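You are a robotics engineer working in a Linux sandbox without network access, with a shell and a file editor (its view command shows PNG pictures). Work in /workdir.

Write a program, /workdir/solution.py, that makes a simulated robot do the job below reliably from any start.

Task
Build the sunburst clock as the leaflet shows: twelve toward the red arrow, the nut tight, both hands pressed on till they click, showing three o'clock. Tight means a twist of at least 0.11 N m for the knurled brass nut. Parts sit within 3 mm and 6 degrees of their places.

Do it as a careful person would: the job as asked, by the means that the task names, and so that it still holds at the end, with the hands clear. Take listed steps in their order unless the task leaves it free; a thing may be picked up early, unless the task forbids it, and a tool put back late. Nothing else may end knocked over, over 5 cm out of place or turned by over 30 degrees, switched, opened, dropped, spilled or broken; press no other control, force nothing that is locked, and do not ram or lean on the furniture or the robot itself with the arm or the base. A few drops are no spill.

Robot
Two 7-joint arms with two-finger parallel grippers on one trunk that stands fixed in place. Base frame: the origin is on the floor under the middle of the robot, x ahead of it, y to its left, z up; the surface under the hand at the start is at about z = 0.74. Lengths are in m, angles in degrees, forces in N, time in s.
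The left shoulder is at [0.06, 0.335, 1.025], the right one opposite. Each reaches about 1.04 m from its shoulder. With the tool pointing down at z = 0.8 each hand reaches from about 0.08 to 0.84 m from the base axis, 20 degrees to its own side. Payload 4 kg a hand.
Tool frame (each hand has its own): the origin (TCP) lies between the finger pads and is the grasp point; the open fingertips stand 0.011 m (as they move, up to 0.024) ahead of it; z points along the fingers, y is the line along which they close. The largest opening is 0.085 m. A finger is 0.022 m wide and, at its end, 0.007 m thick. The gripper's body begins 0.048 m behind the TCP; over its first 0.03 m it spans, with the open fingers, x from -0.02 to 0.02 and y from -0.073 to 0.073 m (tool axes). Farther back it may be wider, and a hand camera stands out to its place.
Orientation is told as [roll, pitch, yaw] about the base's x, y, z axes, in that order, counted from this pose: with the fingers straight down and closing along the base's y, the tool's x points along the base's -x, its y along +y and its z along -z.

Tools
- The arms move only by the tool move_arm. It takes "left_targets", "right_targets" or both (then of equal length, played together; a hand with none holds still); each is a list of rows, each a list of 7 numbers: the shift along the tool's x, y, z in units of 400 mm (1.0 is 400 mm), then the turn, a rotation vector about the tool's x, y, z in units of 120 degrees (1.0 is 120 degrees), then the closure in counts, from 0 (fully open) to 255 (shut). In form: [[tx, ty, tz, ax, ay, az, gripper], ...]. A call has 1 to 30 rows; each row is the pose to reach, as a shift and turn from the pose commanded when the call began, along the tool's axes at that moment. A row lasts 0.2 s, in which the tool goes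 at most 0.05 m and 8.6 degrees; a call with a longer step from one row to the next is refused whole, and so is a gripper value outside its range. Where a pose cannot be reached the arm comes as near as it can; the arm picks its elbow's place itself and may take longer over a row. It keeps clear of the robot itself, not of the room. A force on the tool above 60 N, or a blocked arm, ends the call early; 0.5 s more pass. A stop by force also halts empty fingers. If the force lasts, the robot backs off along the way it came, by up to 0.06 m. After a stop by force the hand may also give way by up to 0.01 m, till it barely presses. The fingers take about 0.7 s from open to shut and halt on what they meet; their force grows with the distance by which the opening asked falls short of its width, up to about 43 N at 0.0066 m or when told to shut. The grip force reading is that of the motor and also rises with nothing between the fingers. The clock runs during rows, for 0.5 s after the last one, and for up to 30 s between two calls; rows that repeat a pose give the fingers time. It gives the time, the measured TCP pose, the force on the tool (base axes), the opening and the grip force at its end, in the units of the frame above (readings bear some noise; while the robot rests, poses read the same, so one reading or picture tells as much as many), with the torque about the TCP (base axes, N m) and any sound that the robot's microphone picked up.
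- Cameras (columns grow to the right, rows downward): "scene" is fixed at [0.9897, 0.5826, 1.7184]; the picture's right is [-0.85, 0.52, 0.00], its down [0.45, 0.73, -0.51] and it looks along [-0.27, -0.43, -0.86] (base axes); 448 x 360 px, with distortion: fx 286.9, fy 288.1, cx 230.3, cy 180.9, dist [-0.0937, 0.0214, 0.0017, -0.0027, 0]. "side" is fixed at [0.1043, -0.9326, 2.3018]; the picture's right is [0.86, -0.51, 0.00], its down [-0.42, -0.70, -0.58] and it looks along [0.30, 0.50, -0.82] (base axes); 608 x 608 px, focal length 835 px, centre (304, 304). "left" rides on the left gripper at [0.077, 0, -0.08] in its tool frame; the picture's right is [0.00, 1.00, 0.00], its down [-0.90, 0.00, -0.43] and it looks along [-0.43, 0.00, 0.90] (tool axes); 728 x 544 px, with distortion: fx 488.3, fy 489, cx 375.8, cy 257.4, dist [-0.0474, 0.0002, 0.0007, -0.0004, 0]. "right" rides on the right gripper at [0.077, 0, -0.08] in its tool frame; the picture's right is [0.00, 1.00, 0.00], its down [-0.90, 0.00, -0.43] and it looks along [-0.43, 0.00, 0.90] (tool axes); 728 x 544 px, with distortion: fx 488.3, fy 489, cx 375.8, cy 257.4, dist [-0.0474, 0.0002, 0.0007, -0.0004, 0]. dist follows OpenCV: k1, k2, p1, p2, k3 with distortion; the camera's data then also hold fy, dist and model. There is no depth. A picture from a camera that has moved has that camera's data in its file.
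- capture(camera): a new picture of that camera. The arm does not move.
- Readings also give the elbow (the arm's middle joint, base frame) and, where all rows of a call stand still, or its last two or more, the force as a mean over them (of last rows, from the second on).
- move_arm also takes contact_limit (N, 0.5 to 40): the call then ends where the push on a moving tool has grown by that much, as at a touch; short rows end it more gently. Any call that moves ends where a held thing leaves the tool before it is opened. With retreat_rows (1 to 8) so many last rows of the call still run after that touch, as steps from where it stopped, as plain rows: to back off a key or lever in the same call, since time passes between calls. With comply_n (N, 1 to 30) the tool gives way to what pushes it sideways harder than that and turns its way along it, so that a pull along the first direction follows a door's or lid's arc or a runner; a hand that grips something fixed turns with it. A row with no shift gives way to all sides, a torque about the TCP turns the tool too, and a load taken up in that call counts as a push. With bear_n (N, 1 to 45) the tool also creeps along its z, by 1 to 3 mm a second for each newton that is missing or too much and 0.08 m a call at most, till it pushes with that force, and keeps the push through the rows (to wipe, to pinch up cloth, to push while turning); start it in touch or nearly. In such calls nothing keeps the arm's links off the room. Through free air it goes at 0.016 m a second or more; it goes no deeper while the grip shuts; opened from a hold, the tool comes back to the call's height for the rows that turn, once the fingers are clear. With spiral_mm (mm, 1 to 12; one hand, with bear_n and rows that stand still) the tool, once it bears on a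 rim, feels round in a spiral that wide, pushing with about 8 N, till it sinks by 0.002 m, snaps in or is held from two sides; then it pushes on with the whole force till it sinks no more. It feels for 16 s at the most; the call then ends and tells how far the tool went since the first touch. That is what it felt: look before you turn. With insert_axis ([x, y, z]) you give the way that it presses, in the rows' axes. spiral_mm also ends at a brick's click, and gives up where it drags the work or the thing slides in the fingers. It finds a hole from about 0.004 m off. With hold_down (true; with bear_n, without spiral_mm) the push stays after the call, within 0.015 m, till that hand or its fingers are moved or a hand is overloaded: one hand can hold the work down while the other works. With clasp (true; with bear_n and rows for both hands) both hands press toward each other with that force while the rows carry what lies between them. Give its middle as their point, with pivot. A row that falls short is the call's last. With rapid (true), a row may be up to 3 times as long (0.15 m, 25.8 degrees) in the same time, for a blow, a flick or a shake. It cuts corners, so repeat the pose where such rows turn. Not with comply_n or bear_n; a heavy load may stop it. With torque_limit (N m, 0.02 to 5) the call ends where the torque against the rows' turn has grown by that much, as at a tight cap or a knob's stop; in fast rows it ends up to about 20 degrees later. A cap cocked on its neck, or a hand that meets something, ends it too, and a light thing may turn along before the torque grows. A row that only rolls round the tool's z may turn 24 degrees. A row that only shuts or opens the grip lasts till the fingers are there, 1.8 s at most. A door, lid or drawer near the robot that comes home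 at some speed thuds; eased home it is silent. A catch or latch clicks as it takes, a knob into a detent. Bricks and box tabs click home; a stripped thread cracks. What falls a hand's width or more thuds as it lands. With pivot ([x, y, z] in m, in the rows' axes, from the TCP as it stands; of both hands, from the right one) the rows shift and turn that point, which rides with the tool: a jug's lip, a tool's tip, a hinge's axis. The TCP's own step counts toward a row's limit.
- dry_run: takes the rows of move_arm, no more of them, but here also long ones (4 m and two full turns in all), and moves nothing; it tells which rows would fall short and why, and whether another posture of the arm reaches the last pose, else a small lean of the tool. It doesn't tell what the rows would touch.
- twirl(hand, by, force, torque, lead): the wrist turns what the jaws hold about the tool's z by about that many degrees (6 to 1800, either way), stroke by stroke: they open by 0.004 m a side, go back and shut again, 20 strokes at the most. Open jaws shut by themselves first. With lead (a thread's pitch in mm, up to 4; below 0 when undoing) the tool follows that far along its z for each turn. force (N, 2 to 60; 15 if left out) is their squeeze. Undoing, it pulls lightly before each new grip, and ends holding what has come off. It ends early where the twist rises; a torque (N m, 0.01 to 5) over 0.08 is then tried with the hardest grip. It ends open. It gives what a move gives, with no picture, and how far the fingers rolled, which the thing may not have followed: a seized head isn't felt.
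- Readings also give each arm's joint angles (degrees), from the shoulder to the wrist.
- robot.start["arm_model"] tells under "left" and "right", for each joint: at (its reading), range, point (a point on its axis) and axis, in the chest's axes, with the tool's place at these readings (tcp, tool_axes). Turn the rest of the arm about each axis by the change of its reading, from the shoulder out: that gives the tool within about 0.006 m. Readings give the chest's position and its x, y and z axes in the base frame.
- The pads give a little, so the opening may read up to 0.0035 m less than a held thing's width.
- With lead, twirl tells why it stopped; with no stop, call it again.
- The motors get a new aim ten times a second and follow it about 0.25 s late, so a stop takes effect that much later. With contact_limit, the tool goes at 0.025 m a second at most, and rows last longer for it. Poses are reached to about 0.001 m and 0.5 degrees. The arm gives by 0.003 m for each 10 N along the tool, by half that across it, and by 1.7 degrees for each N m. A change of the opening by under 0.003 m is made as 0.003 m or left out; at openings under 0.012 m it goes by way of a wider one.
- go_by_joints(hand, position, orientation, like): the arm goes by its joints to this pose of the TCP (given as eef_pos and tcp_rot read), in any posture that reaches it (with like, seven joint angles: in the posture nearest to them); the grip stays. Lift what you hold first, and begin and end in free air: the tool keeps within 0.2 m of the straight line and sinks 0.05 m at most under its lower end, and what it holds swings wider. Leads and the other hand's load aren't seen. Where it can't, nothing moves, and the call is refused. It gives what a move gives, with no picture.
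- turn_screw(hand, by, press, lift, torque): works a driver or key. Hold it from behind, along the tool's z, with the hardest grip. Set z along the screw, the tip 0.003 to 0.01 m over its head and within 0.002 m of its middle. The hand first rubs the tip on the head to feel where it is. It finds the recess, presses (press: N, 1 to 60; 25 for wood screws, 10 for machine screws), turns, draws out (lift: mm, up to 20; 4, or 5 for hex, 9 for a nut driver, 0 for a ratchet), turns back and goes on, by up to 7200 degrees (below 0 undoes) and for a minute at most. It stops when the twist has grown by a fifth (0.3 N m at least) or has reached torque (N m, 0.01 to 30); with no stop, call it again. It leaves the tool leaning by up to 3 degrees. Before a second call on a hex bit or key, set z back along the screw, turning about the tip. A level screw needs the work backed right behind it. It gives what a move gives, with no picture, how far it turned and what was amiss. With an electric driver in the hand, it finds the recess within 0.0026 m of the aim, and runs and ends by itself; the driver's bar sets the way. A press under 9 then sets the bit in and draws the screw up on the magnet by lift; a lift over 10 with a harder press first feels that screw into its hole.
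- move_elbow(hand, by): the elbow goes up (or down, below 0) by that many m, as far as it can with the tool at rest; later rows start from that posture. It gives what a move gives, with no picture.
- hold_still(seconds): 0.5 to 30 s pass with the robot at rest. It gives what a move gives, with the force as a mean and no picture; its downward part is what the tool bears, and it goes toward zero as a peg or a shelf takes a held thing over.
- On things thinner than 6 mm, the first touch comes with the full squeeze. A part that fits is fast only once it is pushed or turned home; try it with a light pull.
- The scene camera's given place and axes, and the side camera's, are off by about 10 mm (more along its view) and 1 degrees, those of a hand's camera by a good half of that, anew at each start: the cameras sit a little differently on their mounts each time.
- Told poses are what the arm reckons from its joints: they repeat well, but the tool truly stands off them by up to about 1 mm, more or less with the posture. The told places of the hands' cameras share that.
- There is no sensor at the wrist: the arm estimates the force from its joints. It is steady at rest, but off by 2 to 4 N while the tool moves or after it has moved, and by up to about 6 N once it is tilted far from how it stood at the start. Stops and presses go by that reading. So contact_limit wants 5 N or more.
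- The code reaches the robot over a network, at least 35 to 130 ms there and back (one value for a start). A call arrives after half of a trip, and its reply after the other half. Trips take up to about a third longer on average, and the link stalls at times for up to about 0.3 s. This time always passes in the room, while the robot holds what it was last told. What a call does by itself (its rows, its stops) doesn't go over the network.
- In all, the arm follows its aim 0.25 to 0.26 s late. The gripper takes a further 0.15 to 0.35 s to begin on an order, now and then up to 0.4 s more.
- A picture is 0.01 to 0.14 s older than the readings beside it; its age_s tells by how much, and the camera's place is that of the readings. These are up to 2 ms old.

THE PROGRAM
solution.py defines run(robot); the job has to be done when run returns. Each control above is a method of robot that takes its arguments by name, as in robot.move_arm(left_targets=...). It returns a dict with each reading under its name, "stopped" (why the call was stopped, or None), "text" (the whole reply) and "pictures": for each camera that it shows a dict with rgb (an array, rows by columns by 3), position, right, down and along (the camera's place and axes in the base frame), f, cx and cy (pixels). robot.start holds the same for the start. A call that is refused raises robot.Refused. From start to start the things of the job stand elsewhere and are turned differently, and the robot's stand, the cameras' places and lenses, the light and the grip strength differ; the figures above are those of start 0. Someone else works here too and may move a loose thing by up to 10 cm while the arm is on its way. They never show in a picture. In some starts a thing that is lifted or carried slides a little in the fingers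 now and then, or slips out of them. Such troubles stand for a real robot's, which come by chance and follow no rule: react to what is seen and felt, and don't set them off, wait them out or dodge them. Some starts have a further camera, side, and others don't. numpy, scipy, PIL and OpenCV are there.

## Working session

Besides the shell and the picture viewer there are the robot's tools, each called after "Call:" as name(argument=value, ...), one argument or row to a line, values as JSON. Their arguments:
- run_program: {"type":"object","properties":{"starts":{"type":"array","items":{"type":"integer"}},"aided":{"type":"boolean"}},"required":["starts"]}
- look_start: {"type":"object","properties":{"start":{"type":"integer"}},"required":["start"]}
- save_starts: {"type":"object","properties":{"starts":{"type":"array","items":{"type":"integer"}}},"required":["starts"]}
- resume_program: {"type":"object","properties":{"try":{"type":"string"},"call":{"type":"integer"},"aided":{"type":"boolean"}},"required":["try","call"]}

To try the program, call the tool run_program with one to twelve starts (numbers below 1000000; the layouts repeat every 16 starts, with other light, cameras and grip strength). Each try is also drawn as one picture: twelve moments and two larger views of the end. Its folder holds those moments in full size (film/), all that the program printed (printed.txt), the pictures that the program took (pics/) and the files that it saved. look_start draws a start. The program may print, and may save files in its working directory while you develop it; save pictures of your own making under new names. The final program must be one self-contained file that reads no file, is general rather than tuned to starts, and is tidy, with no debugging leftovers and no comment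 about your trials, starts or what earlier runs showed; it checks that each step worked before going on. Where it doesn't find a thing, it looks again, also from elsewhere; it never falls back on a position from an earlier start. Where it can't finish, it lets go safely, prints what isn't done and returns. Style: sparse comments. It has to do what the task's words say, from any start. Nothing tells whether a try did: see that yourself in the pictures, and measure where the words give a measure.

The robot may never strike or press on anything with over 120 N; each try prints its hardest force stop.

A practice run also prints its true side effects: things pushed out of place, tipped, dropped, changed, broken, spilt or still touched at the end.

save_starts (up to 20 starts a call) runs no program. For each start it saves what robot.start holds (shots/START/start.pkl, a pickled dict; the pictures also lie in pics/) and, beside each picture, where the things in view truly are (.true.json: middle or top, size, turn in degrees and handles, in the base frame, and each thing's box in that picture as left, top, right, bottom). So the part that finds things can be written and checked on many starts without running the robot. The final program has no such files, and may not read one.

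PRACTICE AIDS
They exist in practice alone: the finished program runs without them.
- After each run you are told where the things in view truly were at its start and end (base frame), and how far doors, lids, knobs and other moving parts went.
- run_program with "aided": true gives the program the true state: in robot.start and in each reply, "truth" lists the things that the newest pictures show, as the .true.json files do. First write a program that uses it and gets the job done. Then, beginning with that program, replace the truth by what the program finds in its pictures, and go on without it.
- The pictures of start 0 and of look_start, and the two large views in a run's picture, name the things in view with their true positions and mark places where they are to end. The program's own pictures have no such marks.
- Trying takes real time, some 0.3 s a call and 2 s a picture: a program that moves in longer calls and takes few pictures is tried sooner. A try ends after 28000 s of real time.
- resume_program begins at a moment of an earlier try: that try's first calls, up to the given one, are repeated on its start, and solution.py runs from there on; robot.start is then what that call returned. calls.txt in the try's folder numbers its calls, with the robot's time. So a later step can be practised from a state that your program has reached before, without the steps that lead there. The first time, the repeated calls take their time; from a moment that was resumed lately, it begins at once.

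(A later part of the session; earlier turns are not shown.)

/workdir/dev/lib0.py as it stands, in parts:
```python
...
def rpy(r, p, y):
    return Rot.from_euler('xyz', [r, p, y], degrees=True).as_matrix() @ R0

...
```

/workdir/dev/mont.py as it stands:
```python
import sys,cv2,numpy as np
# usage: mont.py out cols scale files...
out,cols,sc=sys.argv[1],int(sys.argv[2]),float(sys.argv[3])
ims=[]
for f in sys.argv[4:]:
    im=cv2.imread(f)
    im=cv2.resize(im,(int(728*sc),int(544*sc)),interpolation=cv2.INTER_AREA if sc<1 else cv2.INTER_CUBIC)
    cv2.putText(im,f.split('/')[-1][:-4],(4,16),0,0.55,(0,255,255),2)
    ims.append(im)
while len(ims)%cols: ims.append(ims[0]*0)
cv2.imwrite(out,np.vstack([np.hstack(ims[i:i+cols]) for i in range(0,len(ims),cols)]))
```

View /workdir/v/b.png

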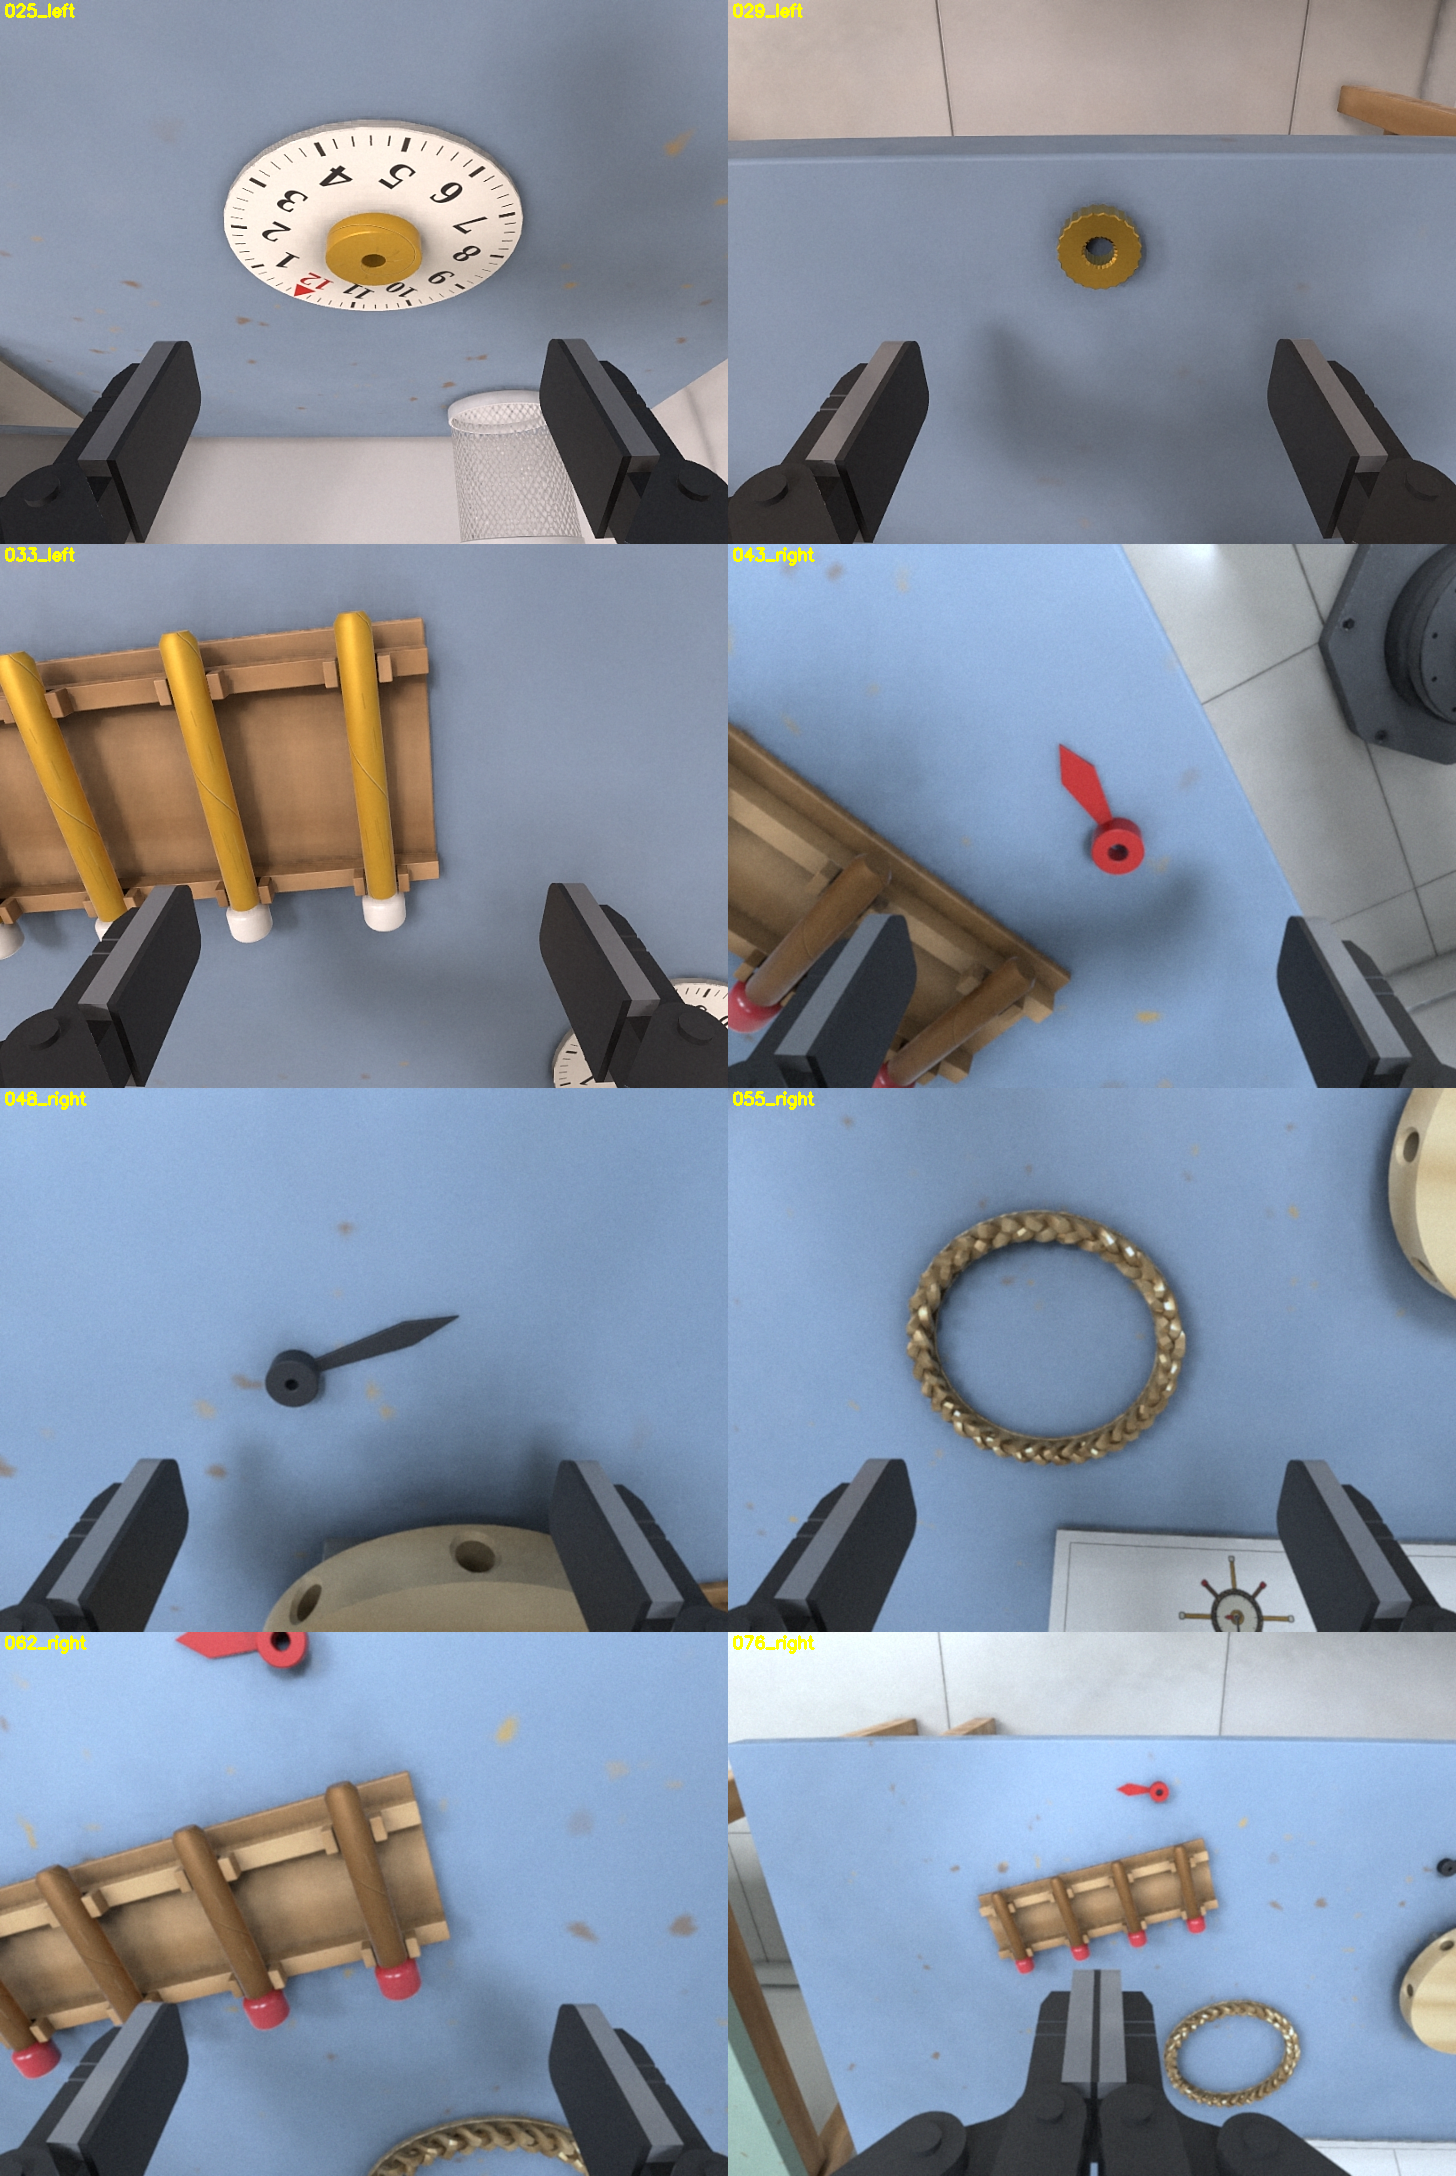

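View /workdir/v/c.png

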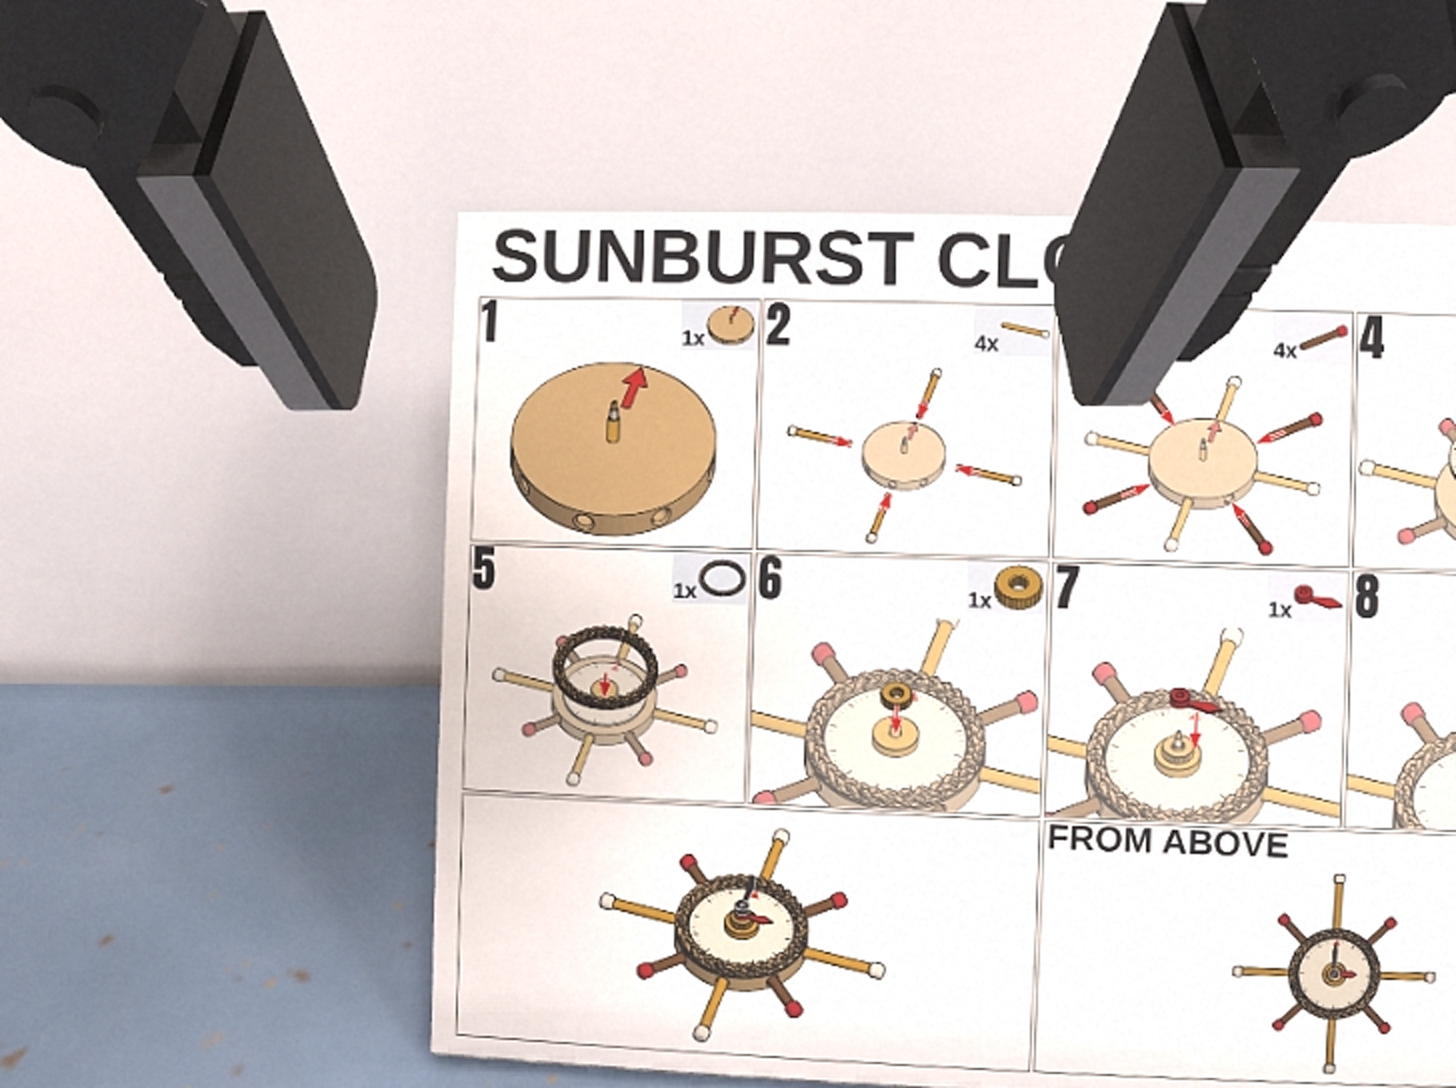

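```bash
cd /workdir
cat > dev/kin.py <<'EOF'
class Kin:
    def __init__(s, start, h):
        m = start['arm_model'][h]
        C = np.array(start['chest axes']).T
        c = np.array(start['chest position'])
        s.at = np.radians(m['at'])
        s.lim = np.radians(m['range'])
        s.pt = np.array(m['point']) @ C.T + c
        s.ax = np.array(m['axis']) @ C.T
        s.ax /= np.linalg.norm(s.ax, axis=1)[:, None]
        s.tcp = C @ m['tcp'] + c
        s.R = Rot.from_matrix(C @ np.array(m['tool_axes']).T).as_matrix()
        s.K = [np.array([[0, -a[2], a[1]], [a[2], 0, -a[0]], [-a[1], a[0], 0]]) for a in s.ax]
        s.K2 = [k @ k for k in s.K]
    def fk(s, q):
        R, t = np.eye(3), np.zeros(3)
        P, A = np.empty((7, 3)), np.empty((7, 3))
        for i, d in enumerate(q - s.at):
            P[i], A[i] = R @ s.pt[i] + t, R @ s.ax[i]
            R = R @ (np.eye(3) + np.sin(d) * s.K[i] + (1 - np.cos(d)) * s.K2[i])
            t = P[i] - R @ s.pt[i]
        return R @ s.tcp + t, R @ s.R, P, A
EOF
cat dev/lib0.py dev/kin.py > /tmp/t.py; cat >> /tmp/t.py <<'EOF'
st=pickle.load(open('shots/0/start.pkl','rb'))
sh=pickle.load(open('runs/004_start0/shots.pkl','rb'))
np.set_printoptions(precision=4,suppress=True,linewidth=200)
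for h in ('left','right'):
    k=Kin(st,h)
    print(np.linalg.norm(np.diff(k.pt,axis=0),axis=1), np.linalg.norm(k.tcp-k.pt[5]))
    p,R,P,A=k.fk(np.zeros(7)); print(P,A,p,R)
    for tag,c,r in sh:
        if c!=h: continue
        s=r['state']; p,R,P,A=k.fk(np.radians(s[h+'_joint angles']))
        pm,Rm=np.array(s[h+'_eef_pos']),rpy(*s[h+'_tcp_rot'])
        pic=r['pictures'][h]
        Rc=np.array([pic['right'],pic['down'],pic['along']]).T
        print((p-pm)*1000, Rot.from_matrix(R@Rm.T).as_rotvec(degrees=True), Rm.T@(pic['position']-pm)*1000, Rot.from_matrix(Rm.T@Rc).as_euler('zyx',degrees=True))
EOF
python3 /tmp/t.py
```

```text
[0.1285 0.2105 0.2105 0.2086 0.1059 0.1675] 0.309500064620359
[[0.0601 0.3301 0.8963]
 [0.0601 0.3355 1.0247]
 [0.0601 0.3418 1.2351]
 [0.06   0.3354 1.4455]
 [0.0601 0.3291 1.654 ]
 [0.0601 0.3289 1.7599]
 [0.06   0.3287 1.9274]] [[ 0.      0.     -1.    ]
 [ 0.0004  1.      0.    ]
 [-0.     -0.0001  1.    ]
 [ 0.0003  1.      0.    ]
 [-0.     -0.      1.    ]
 [ 0.0004  1.      0.0001]
 [ 0.0001 -0.0001  1.    ]] [0.06   0.3287 2.0694] [[-1.     -0.0005  0.0001]
 [ 0.0005 -1.     -0.0001]
 [ 0.0001 -0.0001  1.    ]]
[0.2987 0.2043 0.8735] [-0.0663 -0.0827 -0.0128] [ 77.5541   0.9826 -80.4497] [ 90.064  -25.5767   0.0262]
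[-0.1309 -0.2717 -0.0055] [0.0289 0.066  0.0032] [ 77.0642   1.1506 -80.6328] [ 89.9938 -25.5563  -0.1113]
[-0.2465 -0.3224 -0.5307] [ 0.0234  0.1016 -0.0263] [ 77.2798   0.9846 -80.5097] [ 90.0445 -25.5065  -0.0233]
[-0.0352 -0.7376  0.4977] [-0.0691 -0.0319 -0.0925] [ 77.8987   0.6481 -79.8215] [ 90.0371 -25.533   -0.0247]
[ 0.1918 -0.4807  0.8583] [-0.0919 -0.0562 -0.0677] [ 77.717    1.0347 -80.3839] [ 89.99   -25.5844  -0.052 ]
[ 0.2501 -0.8443  0.0748] [-0.0402 -0.0008 -0.1053] [ 77.3708   0.6552 -80.3085] [ 89.997  -25.5127  -0.0465]
[-0.1786 -0.3787 -0.3346] [-0.0332  0.0296  0.0028] [ 77.742    0.7175 -80.9294] [ 90.006  -25.4868  -0.0436]
[ 0.0939 -1.1312 -0.2074] [-0.0609  0.0277 -0.032 ] [ 77.8      0.5395 -79.8992] [ 89.9237 -25.5322  -0.089 ]
[-0.1436  0.4774 -0.5074] [0.0278 0.0343 0.0609] [ 77.43     1.2066 -80.3037] [ 89.9803 -25.6041  -0.1396]
[-0.145   0.2794 -0.4141] [ 0.0541  0.0634 -0.1027] [ 77.843    0.9683 -79.9627] [ 90.0088 -25.5144  -0.0129]
[-0.0037  0.0796 -0.3057] [-0.0204  0.0702 -0.0648] [ 77.5963   1.0466 -80.3983] [ 90.0083 -25.557   -0.0075]
[ 0.4134  0.0086 -0.3512] [0.0424 0.0062 0.0005] [ 77.959    0.5015 -80.1714] [ 89.9758 -25.5224  -0.0663]
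[0.1285 0.2105 0.2105 0.2085 0.1059 0.1674] 0.3095002100161173
[[ 0.0599 -0.3299  0.8963]
 [ 0.0599 -0.3352  1.0247]
 [ 0.0599 -0.3417  1.2351]
 [ 0.0599 -0.3353  1.4455]
 [ 0.06   -0.329   1.654 ]
 [ 0.06   -0.3287  1.7598]
 [ 0.06   -0.3285  1.9272]] [[ 0.      0.      1.    ]
 [ 0.0004  1.      0.    ]
 [-0.0001 -0.     -1.    ]
 [ 0.0004  1.     -0.0001]
 [-0.0001 -0.     -1.    ]
 [ 0.0003  1.     -0.    ]
 [-0.0001 -0.0001 -1.    ]] [ 0.0601 -0.3285  2.0693] [[-1.     -0.0002  0.0001]
 [ 0.0002 -1.      0.0001]
 [ 0.0001  0.0001  1.    ]]
[-0.5276 -0.4417 -0.1278] [-0.0443  0.0336  0.0016] [ 78.5404   0.0632 -80.263 ] [ 89.9373 -25.5913  -0.0738]
[-0.1866 -0.6766 -0.4297] [-0.0488 -0.0284 -0.0723] [ 77.7458   1.3797 -79.8335] [ 90.0114 -25.4756   0.081 ]
[-0.6316  0.0889 -0.3925] [ 0.0574  0.0904 -0.0486] [ 78.5016  -0.0464 -80.1006] [ 89.9861 -25.5175  -0.0678]
[-0.1115 -0.2237  0.0774] [-0.0461  0.0076  0.0439] [ 77.2794   0.8778 -80.1093] [ 89.9427 -25.5414  -0.0187]
[-0.1908 -0.4392 -0.4584] [-0.0496  0.0804 -0.0939] [ 78.2056   0.1565 -79.9858] [ 89.978  -25.4951  -0.0308]
[ 0.1429 -0.8664 -0.618 ] [ 0.025  -0.0303 -0.0771] [ 78.3515   0.0779 -80.0256] [ 89.9924 -25.5725  -0.0642]
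[-0.0516 -0.4142  0.1802] [ 0.0036 -0.0086 -0.165 ] [ 78.2016   0.1871 -80.2004] [ 90.0203 -25.5376  -0.0082]
[-0.7438  0.2787 -0.328 ] [-0.0512  0.0222  0.1077] [ 77.8172   1.467  -80.2027] [ 89.9361 -25.5274   0.0392]
[-0.1166 -0.5788  0.1034] [-0.004  -0.0612 -0.0385] [ 78.4401   0.1633 -79.9632] [ 89.9722 -25.5785  -0.0773]
[-0.1166 -0.5788  0.1034] [-0.004  -0.0612 -0.0385] [ 78.4401   0.1633 -79.9632] [ 89.9662 -25.5862  -0.0787]
[-0.1166 -0.5788  0.1034] [-0.004  -0.0612 -0.0385] [ 78.4401   0.1633 -79.9632] [ 89.9693 -25.5862  -0.0774]
[-0.1166 -0.5788  0.1034] [-0.004  -0.0612 -0.0385] [ 78.4401   0.1633 -79.9632] [ 89.9662 -25.5862  -0.0787]
```

```bash
cd /workdir; python3 -c "
import cv2,numpy as np
P='runs/004_start0/pics/'
g=lambda im:(255*(im/255.)**0.6).astype(np.uint8)
a=g(cv2.imread(P+'029_left.png'))[320:544,0:230]
b=g(cv2.imread(P+'076_right.png'))[320:544,260:490]
c=g(cv2.imread(P+'074_right.png'))[320:544,260:490]
cv2.imwrite('v/a.png',cv2.resize(np.hstack([a,c]),None,fx=4,fy=4,interpolation=cv2.INTER_CUBIC))"
```

```text
(no output)
```

View /workdir/v/a.png

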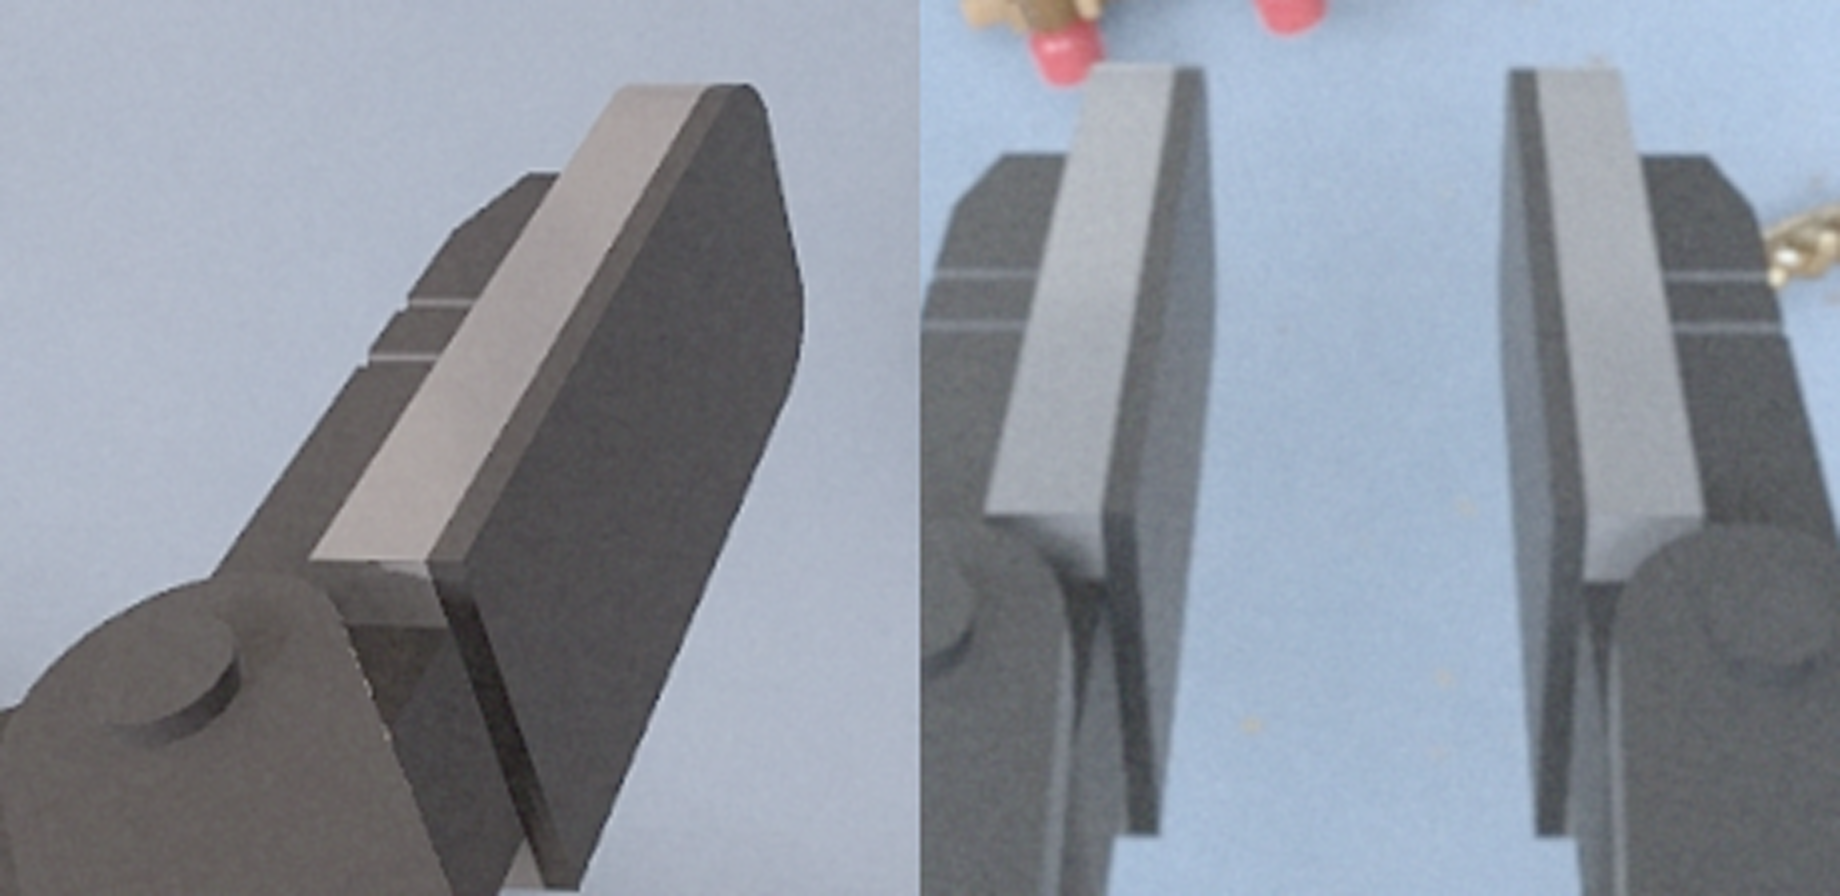

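```bash
cd /workdir; cat > dev/lib1.py <<'EOF'
import pickle
import numpy as np
import cv2
from scipy.spatial.transform import Rotation as Rot
np.set_printoptions(precision=4, suppress=True, linewidth=200)

R0 = np.diag([-1.0, 1.0, -1.0])
SIDE = {'left': 1, 'right': -1}
def rpy(r, p, y):
    return Rot.from_euler('xyz', [r, p, y], degrees=True).as_matrix() @ R0
def rotv(v):
    return Rot.from_rotvec(v, degrees=True).as_matrix()
def ori(yaw, lean=(0, 0)):
    return rotv([lean[1], -lean[0], 0]) @ rotv([0, 0, yaw]) @ R0
def split(R):
    z = R[:, 2]
    n = np.hypot(z[0], z[1])
    lean = np.degrees(np.arctan2(n, -z[2])) * z[:2] / max(n, 1e-9)
    M = rotv([lean[1], -lean[0], 0]).T @ R @ R0
    return np.degrees(np.arctan2(M[1, 0], M[0, 0])), lean
def wrap(a):
    return (a + 180) % 360 - 180

class B:
    def __init__(s, robot):
        s.r = robot
        s.last = robot.start
        s.g = {'left': 0, 'right': 0}
        s.shots = []
    def pose(s, h):
        return np.array(s.last[h + '_eef_pos']), rpy(*s.last[h + '_tcp_rot'])
    def yaw(s, h):
        p, R = s.pose(h)
        y, lean = split(R)
        az = np.degrees(np.arctan2(p[1] - SIDE[h] * 0.335, p[0] - 0.06))
        g = az + SIDE[h] * (160 - s.last[h + '_joint angles'][6])
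        return g + wrap(y - g), lean
    def go(s, h, p, yaw=None, lean=None, step=0.04, astep=8.0, g=None, hold=0, **kw):
        if g is not None: s.g[h] = g
        p = np.array(p, float)
        while True:
            p0, Ra = s.pose(h)
            y0, l0 = s.yaw(h)
            if yaw is None: yaw = y0
            if lean is None: lean = l0
            lean = np.array(lean, float)
            n = int(max(1, np.ceil(np.linalg.norm(p - p0) / step), np.ceil(np.hypot(yaw - y0, np.linalg.norm(lean - l0)) / astep)))
            m = min(n, 21)
            rows = []
            for i in range(m):
                t = (i + 1) / n
                w = Rot.from_matrix(Ra.T @ ori(y0 + t * (yaw - y0), l0 + t * (lean - l0))).as_rotvec(degrees=True)
                rows.append([float(v) for v in list(Ra.T @ (p - p0) * t / 0.4) + list(w / 120) + [s.g[h]]])
            rows += [rows[-1]] * hold
            s.last = s.r.move_arm(**{h + '_targets': rows}, **kw)
            if m == n or s.last['stopped']: break
        return s.last
    def rel(s, h, d, n=1, w=(0, 0, 0), hold=0, g=None, **kw):
        if g is not None: s.g[h] = g
        Ra = s.pose(h)[1]
        rows = [[float(v) for v in list(Ra.T @ d * (i + 1) / n / 0.4) + list(Ra.T @ np.array(w) * (i + 1) / n / 120) + [s.g[h]]] for i in range(n)]
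        s.last = s.r.move_arm(**{h + '_targets': rows + [rows[-1]] * hold}, **kw)
        return s.last
    def grip(s, h, g, n=1, **kw):
        s.g[h] = g
        s.last = s.r.move_arm(**{h + '_targets': [[0, 0, 0, 0, 0, 0, g]] * n}, **kw)
        return s.last
    def still(s, t=0.5):
        s.last = s.r.hold_still(seconds=t)
    def say(s, h, tag=''):
        l = s.last
        extra = [x for x in l['text'].split('\n') if not x.startswith(('left_', 'right_', 'chest', 'time_s', 'left joints', 'right joints'))]
        print(tag, 't', l['time_s'], l[h + '_eef_pos'], l[h + '_tcp_rot'], 'F', l[h + '_contact_force'], 'M', l[h + '_moment'], 'o', l[h + '_opening'], l[h + '_grasp_force'], 'J', np.round(l[h + '_joint angles']).astype(int).tolist(), l['stopped'] or '', ' | '.join(extra))
    def shot(s, c, tag=''):
        r = s.r.capture(camera=c)
        r['state'] = {k: v for k, v in s.last.items() if k != 'pictures'}
        s.shots.append((tag, c, r))
        return r
    def dump(s):
        pickle.dump(s.shots, open('shots.pkl', 'wb'))
    def view(s, h, target, dist, yaw, lean=(0, 0), tag=''):
        R = ori(yaw, lean)
        cam = np.array([0.077, 0, -0.08]); al = np.array([-0.43, 0, 0.903])
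        p = np.array(target) - R @ (cam + al * dist)
        s.go(h, p, yaw, lean)
        a = s.pose(h)
        s.still()
        c = s.pose(h)
        print('view', h, yaw, lean, 'err', (a[0] - p) * 1000, 'after', (c[0] - p) * 1000, Rot.from_matrix(c[1] @ R.T).as_rotvec(degrees=True).round(2), np.round(s.last[h + '_joint angles']).astype(int))
        return s.shot(h, tag)

def truth(r, name):
    t = r['truth']
    if isinstance(t, dict): t = t['things']
    return [x for x in t if x['name'] == name]
EOF
cat dev/lib1.py > solution.py; cat >> solution.py <<'EOF'

def run(robot):
    b = B(robot)
    hub = np.array(truth(robot.start, 'clock hub')[0]['centre'])
    print(hub)
    for h, o in (('left', 'right'), ('right', 'left')):
        s = SIDE[h]
        b.go(o, [0.45, -s * 0.4, 1.0])
        b.go(h, [0.6, s * 0.1, 0.95], 0, (0, 0))
        for yaw in (0, 60, 120, 180, 240, 300):
            b.view(h, hub + [-0.035, s * 0.02, 0], 0.21, s * yaw, tag='ring')
        b.view(h, hub, 0.17, s * 300, (5, 0), tag='ring')
        b.view(h, hub, 0.17, s * 180, (15, 0), tag='ring')
        b.view(h, hub, 0.22, s * 180, (25, 0), tag='ring')
        b.view(h, hub, 0.33, s * 180, (25, 0), tag='ring')
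        b.view(h, hub, 0.22, s * 90, (30, 0), tag='ring')
        b.view(h, hub, 0.22, s * 0, (20, 0), tag='ring')
        b.view(h, hub + [-0.05, 0, 0], 0.2, s * 0, (40, 0), tag='ring')
        b.view(h, hub + [-0.05, 0, 0], 0.2, s * 45, (28, s * 28), tag='ring')
        b.go(h, hub + [-0.0, s * 0.01, 0.07], 0, (8, 0))
        for g in (0, 60, 120, 180, 215, 240):
            b.grip(h, g); b.still(); b.shot(h, 'finger')
        b.grip(h, 0)
        p = hub + [-0.03, s * 0.01, 0.07]
        for i in range(4):
            b.go(h, p, 0, (0, 0)); print('iter', (b.pose(h)[0] - p) * 1000, b.last[h + '_tcp_rot'])
        for d in ([0.3, 0, 0], [0.3, 0, 0], [0.3, 0, 0], [-0.3, 0, 0], [-0.3, 0, 0], [0, 0.3, 0], [0, 0.3, 0], [0, -0.3, 0], [0, 0, 0.3], [0, 0, 0.3]):
            b.rel(h, np.array(d) / 1000); print('small', d, (b.pose(h)[0] - p) * 1000, b.last[h + '_tcp_rot'], (b.shot(h, 'small')['pictures'][h]['position'] - p) * 1000)
        b.go(h, [0.6, s * 0.1, 0.95], 0, (0, 0))
    b.dump()
EOF
```

```text
(no output)
```

Call:
run_program(
  starts=[0,3],
  aided=true,
)

```text
start 0: the program ran to its end; ended at 158 s after 178 calls; force stops 0; side effects: none; picture: runs/005_start0/film.png
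truly, at the start (base frame, m): long gold ray middle [0.709, 0.273, 0.758], turned -84.0 degrees; long gold ray middle [0.715, 0.222, 0.758], turned -84.0 degrees; long gold ray middle [0.72, 0.17, 0.758], turned -84.0 degrees; long gold ray middle [0.725, 0.118, 0.758], turned -84.0 degrees; short brown ray middle [0.598, -0.279, 0.758], turned -74.0 degrees; short brown ray middle [0.612, -0.329, 0.758], turned -74.0 degrees; short brown ray middle [0.626, -0.379, 0.758], turned -74.0 degrees; short brown ray middle [0.64, -0.429, 0.758], turned -74.0 degrees; clock dial middle [0.871, 0.425, 0.747], turned -131.0 degrees; plaited bezel middle [0.796, -0.217, 0.746], turned -55.0 degrees; knurled brass nut middle [0.507, 0.168, 0.744], turned 114.0 degrees; short red hand middle [0.518, -0.319, 0.744], turned -92.0 degrees; long black hand middle [0.575, -0.032, 0.744], turned 21.0 degrees; ray rest middle [0.617, -0.355, 0.749], turned -74.0 degrees; ray rest middle [0.715, 0.196, 0.749], turned -84.0 degrees; clock hub middle [0.695, 0.0, 0.778], turned -90.0 degrees
truly, at the end (base frame, m): long gold ray middle [0.709, 0.273, 0.758], turned -84.0 degrees; long gold ray middle [0.715, 0.222, 0.758], turned -84.0 degrees; long gold ray middle [0.72, 0.17, 0.758], turned -84.0 degrees; long gold ray middle [0.725, 0.118, 0.758], turned -84.0 degrees; short brown ray middle [0.598, -0.279, 0.758], turned -74.0 degrees; short brown ray middle [0.612, -0.329, 0.758], turned -74.0 degrees; short brown ray middle [0.626, -0.379, 0.758], turned -74.0 degrees; short brown ray middle [0.64, -0.429, 0.758], turned -74.0 degrees; clock dial middle [0.871, 0.425, 0.747], turned -131.0 degrees; plaited bezel middle [0.796, -0.217, 0.746], turned -55.0 degrees; knurled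 brass nut middle [0.507, 0.168, 0.744], turned 114.0 degrees; short red hand middle [0.518, -0.319, 0.744], turned -92.0 degrees; long black hand middle [0.575, -0.032, 0.744], turned 21.0 degrees; clock hub middle [0.695, 0.0, 0.778], turned -90.0 degrees; ray rest middle [0.617, -0.355, 0.749], turned -74.0 degrees; ray rest middle [0.715, 0.196, 0.749], turned -84.0 degrees
4 -37  36  33  86  80]
view right -120 (0, 0) err [ 0.65    0.9819 -0.83  ] after [ 0.55    1.0819 -0.33  ] [-0.04  0.14 -0.  ] [ 22  65 -27  30  24  88  25]
view right -180 (0, 0) err [-0.5   0.2  -0.73] after [-0.5   0.3  -0.53] [ 0.2 -0.2 -0.2] [ 22  64 -20  32  18  86 -33]
view right -240 (0, 0) err [ 0.15   -0.3819  0.47  ] after [-0.05   -0.4819  0.17  ] [-0.32  0.16  0.2 ] [ 24  61 -10  36   9  84 -89]
view right -300 (0, 0) err [ 0.55   -0.2819  0.27  ] after [ 0.55   -0.1819 -0.03  ] [-0.05 -0.09 -0.1 ] [  26   57   -1   42    1   80 -147]
view right -300 (5, 0) err [-0.5358  0.5225 -0.1002] after [-0.3358  0.2225  0.2998] [ 0.19 -0.07 -0.09] [  29   64    1   35    2   76 -149]
view right -180 (15, 0) err [ 0.1929 -0.1     0.3042] after [-0.0071  0.      0.0042] [-0.1   0.3  -0.03] [ 24  55 -18  59  28  57 -46]
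view right -180 (25, 0) err [-0.5031  0.2     0.2194] after [-0.3031 -0.     -0.0806] [ 0.18 -0.4   0.29] [ 28  46 -14  74  36  45 -57]
view right -180 (25, 0) err [-0.2928 -0.6     0.506 ] after [-0.0928 -0.4     0.106 ] [-0.09  0.3  -0.14] [ 27  41 -17  62  30  62 -49]
view right -90 (30, 0) err [ 0.83    0.3    -1.0626] after [ 1.03    0.4    -0.1626] [ 0.1 -0.2 -0. ] [ 25  46 -25  81  58  45  11]
view right 0 (20, 0) err [-0.6773 -0.1    -0.7844] after [-0.5773  0.1    -0.3844] [-0.19 -0.    0.03] [ 13  54 -47  72  59  62 111]
view right 0 (40, 0) err [ 0.0588 -0.2     0.621 ] after [ 0.2588 -0.2     0.621 ] [ 0.08  0.1  -0.04] [ 35  42 -17 104  87  38  60]
view right -45 (28, -28) err [-0.1552  0.4552 -1.0793] after [ 0.1448  0.1552 -0.3793] [-0.24  0.09  0.21] [ 47  63 -15  54  54  80  63]
iter [-0.4  1.   0.5] [-0.1, 0.1, -0.1]
iter [ 0.7 -0.8 -0.1] [-0.1, 0.1, -0.1]
iter [-0.3 -0.1 -0.4] [-0.2, 0.1, -0.1]
iter [0.  0.2 0.5] [0.3, -0.2, -0.1]
small [0.3, 0, 0] [0.1 0.2 0.3] [0.3, -0.2, -0.1] [-78.2   0.4  80.1]
small [0.3, 0, 0] [0.1 0.2 0.4] [0.3, -0.2, -0.1] [-78.2   0.4  80.2]
small [0.3, 0, 0] [0.1 0.2 0.4] [0.3, -0.2, -0.1] [-78.2   0.4  80.2]
small [-0.3, 0, 0] [0.1 0.2 0.4] [0.3, -0.2, -0.1] [-78.2   0.4  80.2]
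small [-0.3, 0, 0] [0.1 0.2 0.4] [0.3, -0.2, -0.1] [-78.2   0.4  80.1]
small [0, 0.3, 0] [0.1 0.2 0.4] [0.3, -0.2, -0.1] [-78.2   0.4  80.2]
small [0, 0.3, 0] [0.1 0.2 0.4] [0.3, -0.2, -0.1] [-78.2   0.4  80.2]
small [0, -0.3, 0] [0.1 0.2 0.4] [0.3, -0.2, -0.1] [-78.2   0.4  80.1]
small [0, 0, 0.3] [0.1 0.2 0.4] [0.3, -0.2, -0.1] [-78.2   0.4  80.2]
small [0, 0, 0.3] [0.1 0.2 0.4] [0.3, -0.2, -0.1] [-78.2   0.4  80.2]

start 3: the program ran to its end; ended at 160 s after 178 calls; force stops 0; side effects: none; picture: runs/005_start3/film.png
truly, at the start (base frame, m): long gold ray middle [0.559, 0.358, 0.758], turned -92.0 degrees; long gold ray middle [0.557, 0.306, 0.758], turned -92.0 degrees; long gold ray middle [0.555, 0.254, 0.758], turned -92.0 degrees; long gold ray middle [0.554, 0.202, 0.758], turned -92.0 degrees; short brown ray middle [0.545, -0.177, 0.758], turned -83.0 degrees; short brown ray middle [0.551, -0.229, 0.758], turned -83.0 degrees; short brown ray middle [0.558, -0.28, 0.758], turned -83.0 degrees; short brown ray middle [0.565, -0.332, 0.758], turned -83.0 degrees; clock dial middle [0.785, 0.206, 0.747], turned -74.0 degrees; plaited bezel middle [0.707, -0.281, 0.746], turned -178.0 degrees; knurled brass nut middle [0.669, 0.306, 0.744], turned -82.0 degrees; short red hand middle [0.867, -0.346, 0.744], turned -64.0 degrees; long black hand middle [0.719, -0.155, 0.744], turned -36.0 degrees; ray rest middle [0.552, -0.255, 0.749], turned -83.0 degrees; ray rest middle [0.554, 0.28, 0.749], turned -92.0 degrees; clock hub middle [0.695, 0.0, 0.778], turned -90.0 degrees
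truly, at the end (base frame, m): long gold ray middle [0.559, 0.358, 0.758], turned -92.0 degrees; long gold ray middle [0.557, 0.306, 0.758], turned -92.0 degrees; long gold ray middle [0.555, 0.254, 0.758], turned -92.0 degrees; long gold ray middle [0.554, 0.202, 0.758], turned -92.0 degrees; short brown ray middle [0.545, -0.177, 0.758], turned -83.0 degrees; short brown ray middle [0.551, -0.229, 0.758], turned -83.0 degrees; short brown ray middle [0.558, -0.28, 0.758], turned -83.0 degrees; short brown ray middle [0.565, -0.332, 0.758], turned -83.0 degrees; clock dial middle [0.785, 0.206, 0.747], turned -74.0 degrees; plaited bezel middle [0.707, -0.281, 0.746], turned -178.0 degrees; knurled brass nut middle [0.669, 0.306, 0.744], turned -82.0 degrees; short red hand middle [0.867, -0.346, 0.744], turned -64.0 degrees; long black hand middle [0.719, -0.155, 0.744], turned -36.0 degrees; clock hub middle [0.695, 0.0, 0.778], turned -90.0 degrees; ray rest middle [0.552, -0.255, 0.749], turned -83.0 degrees; ray rest middle [0.554, 0.28, 0.749], turned -92.0 degrees
  ] [ 0.05 -0.09 -0.2 ] [ 22  62 -25  37  22  84  83]
view right -120 (0, 0) err [-0.05   -0.4181 -0.53  ] after [-0.15   -0.3181 -0.53  ] [0.19 0.12 0.1 ] [ 24  63 -16  31  14  86  28]
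view right -180 (0, 0) err [ 0.3   0.5  -0.33] after [ 0.3   0.3  -0.53] [-0.1  0.  -0. ] [ 25  63  -6  31   6  86 -28]
view right -240 (0, 0) err [0.05   0.1181 0.47  ] after [0.05   0.1181 0.57  ] [ 0.05 -0.09 -0.1 ] [ 26  60   1  37  -1  83 -86]
view right -300 (0, 0) err [-0.35    0.6181  0.77  ] after [-0.15    0.3181  0.27  ] [-0.04  0.14 -0.  ] [  31   58   12   42  -10   81 -142]
view right -300 (5, 0) err [ 0.7642  0.0225 -0.1002] after [ 0.2642 -0.4775 -0.5002] [ 0.01 -0.2  -0.1 ] [  32   64   14   36  -10   77 -145]
view right -180 (15, 0) err [0.2929 0.     0.4042] after [ 0.2929  0.     -0.0958] [-0.   0.3  0.1] [ 28  54  -8  60  17  55 -40]
view right -180 (25, 0) err [-0.9031 -0.2     0.9194] after [-0.7031 -0.3     0.7194] [ 0.09 -0.2   0.04] [ 34  45  -2  74  23  43 -49]
view right -180 (25, 0) err [-0.0928  0.3    -0.094 ] after [ 0.0072  0.5    -0.594 ] [ 0.09 -0.2   0.04] [ 33  40  -4  63  20  58 -43]
view right -90 (30, 0) err [ 0.13   -0.1    -0.1626] after [ 0.13   -0.3     0.0374] [-0.2  0.1 -0.1] [ 31  45 -15  81  48  41  17]
view right 0 (20, 0) err [-0.1773 -0.6     0.2156] after [-0.1773 -0.4     0.4156] [-0.   0.2  0.2] [ 16  52 -40  72  52  58 115]
view right 0 (40, 0) err [0.4588 0.4    0.221 ] after [ 0.3588  0.5    -0.379 ] [-0.08 -0.1  -0.26] [ 44  41  -4 104  82  31  61]
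view right -45 (28, -28) err [-0.2552  0.0552  0.0207] after [-0.6552 -0.1448  0.1207] [0.07 0.07 0.1 ] [50 62 -8 54 47 77 65]
iter [ 0.5 -0.9 -0.6] [0.2, 0.1, 0.0]
iter [-0.5  0.1  1.1] [-0.3, 0.0, 0.0]
iter [-0.7  0.1 -1.4] [0.1, -0.1, 0.0]
iter [ 1.  -0.1  0.8] [-0.2, 0.0, -0.1]
small [0.3, 0, 0] [0.5 0.3 0.3] [-0.3, 0.0, 0.0] [-77.7   0.6  80.6]
small [0.3, 0, 0] [ 1.5 -0.3  0.7] [-0.3, 0.0, -0.1] [-76.6   0.2  80.5]
small [0.3, 0, 0] [ 1.6 -0.2  0.5] [-0.3, 0.0, 0.0] [-76.6   0.2  80.3]
small [-0.3, 0, 0] [ 1.6 -0.2  0.6] [-0.3, 0.0, 0.0] [-76.6   0.2  80.4]
small [-0.3, 0, 0] [0.6 0.3 0.4] [-0.3, 0.0, 0.0] [-77.5   0.5  80.5]
small [0, 0.3, 0] [0.6 0.2 0.5] [-0.3, 0.0, 0.0] [-77.5   0.5  80.5]
small [0, 0.3, 0] [0.6 1.2 0.6] [-0.3, 0.0, 0.0] [-77.3   1.6  80.5]
small [0, -0.3, 0] [0.7 1.1 0.6] [-0.3, 0.0, 0.0] [-77.2   1.4  80.5]
small [0, 0, 0.3] [0.8 1.1 0.6] [-0.3, 0.0, 0.0] [-77.1   1.4  80.5]
small [0, 0, 0.3] [0.7 0.  1.5] [-0.3, 0.0, -0.1] [-77.6   0.3  81.6]
```

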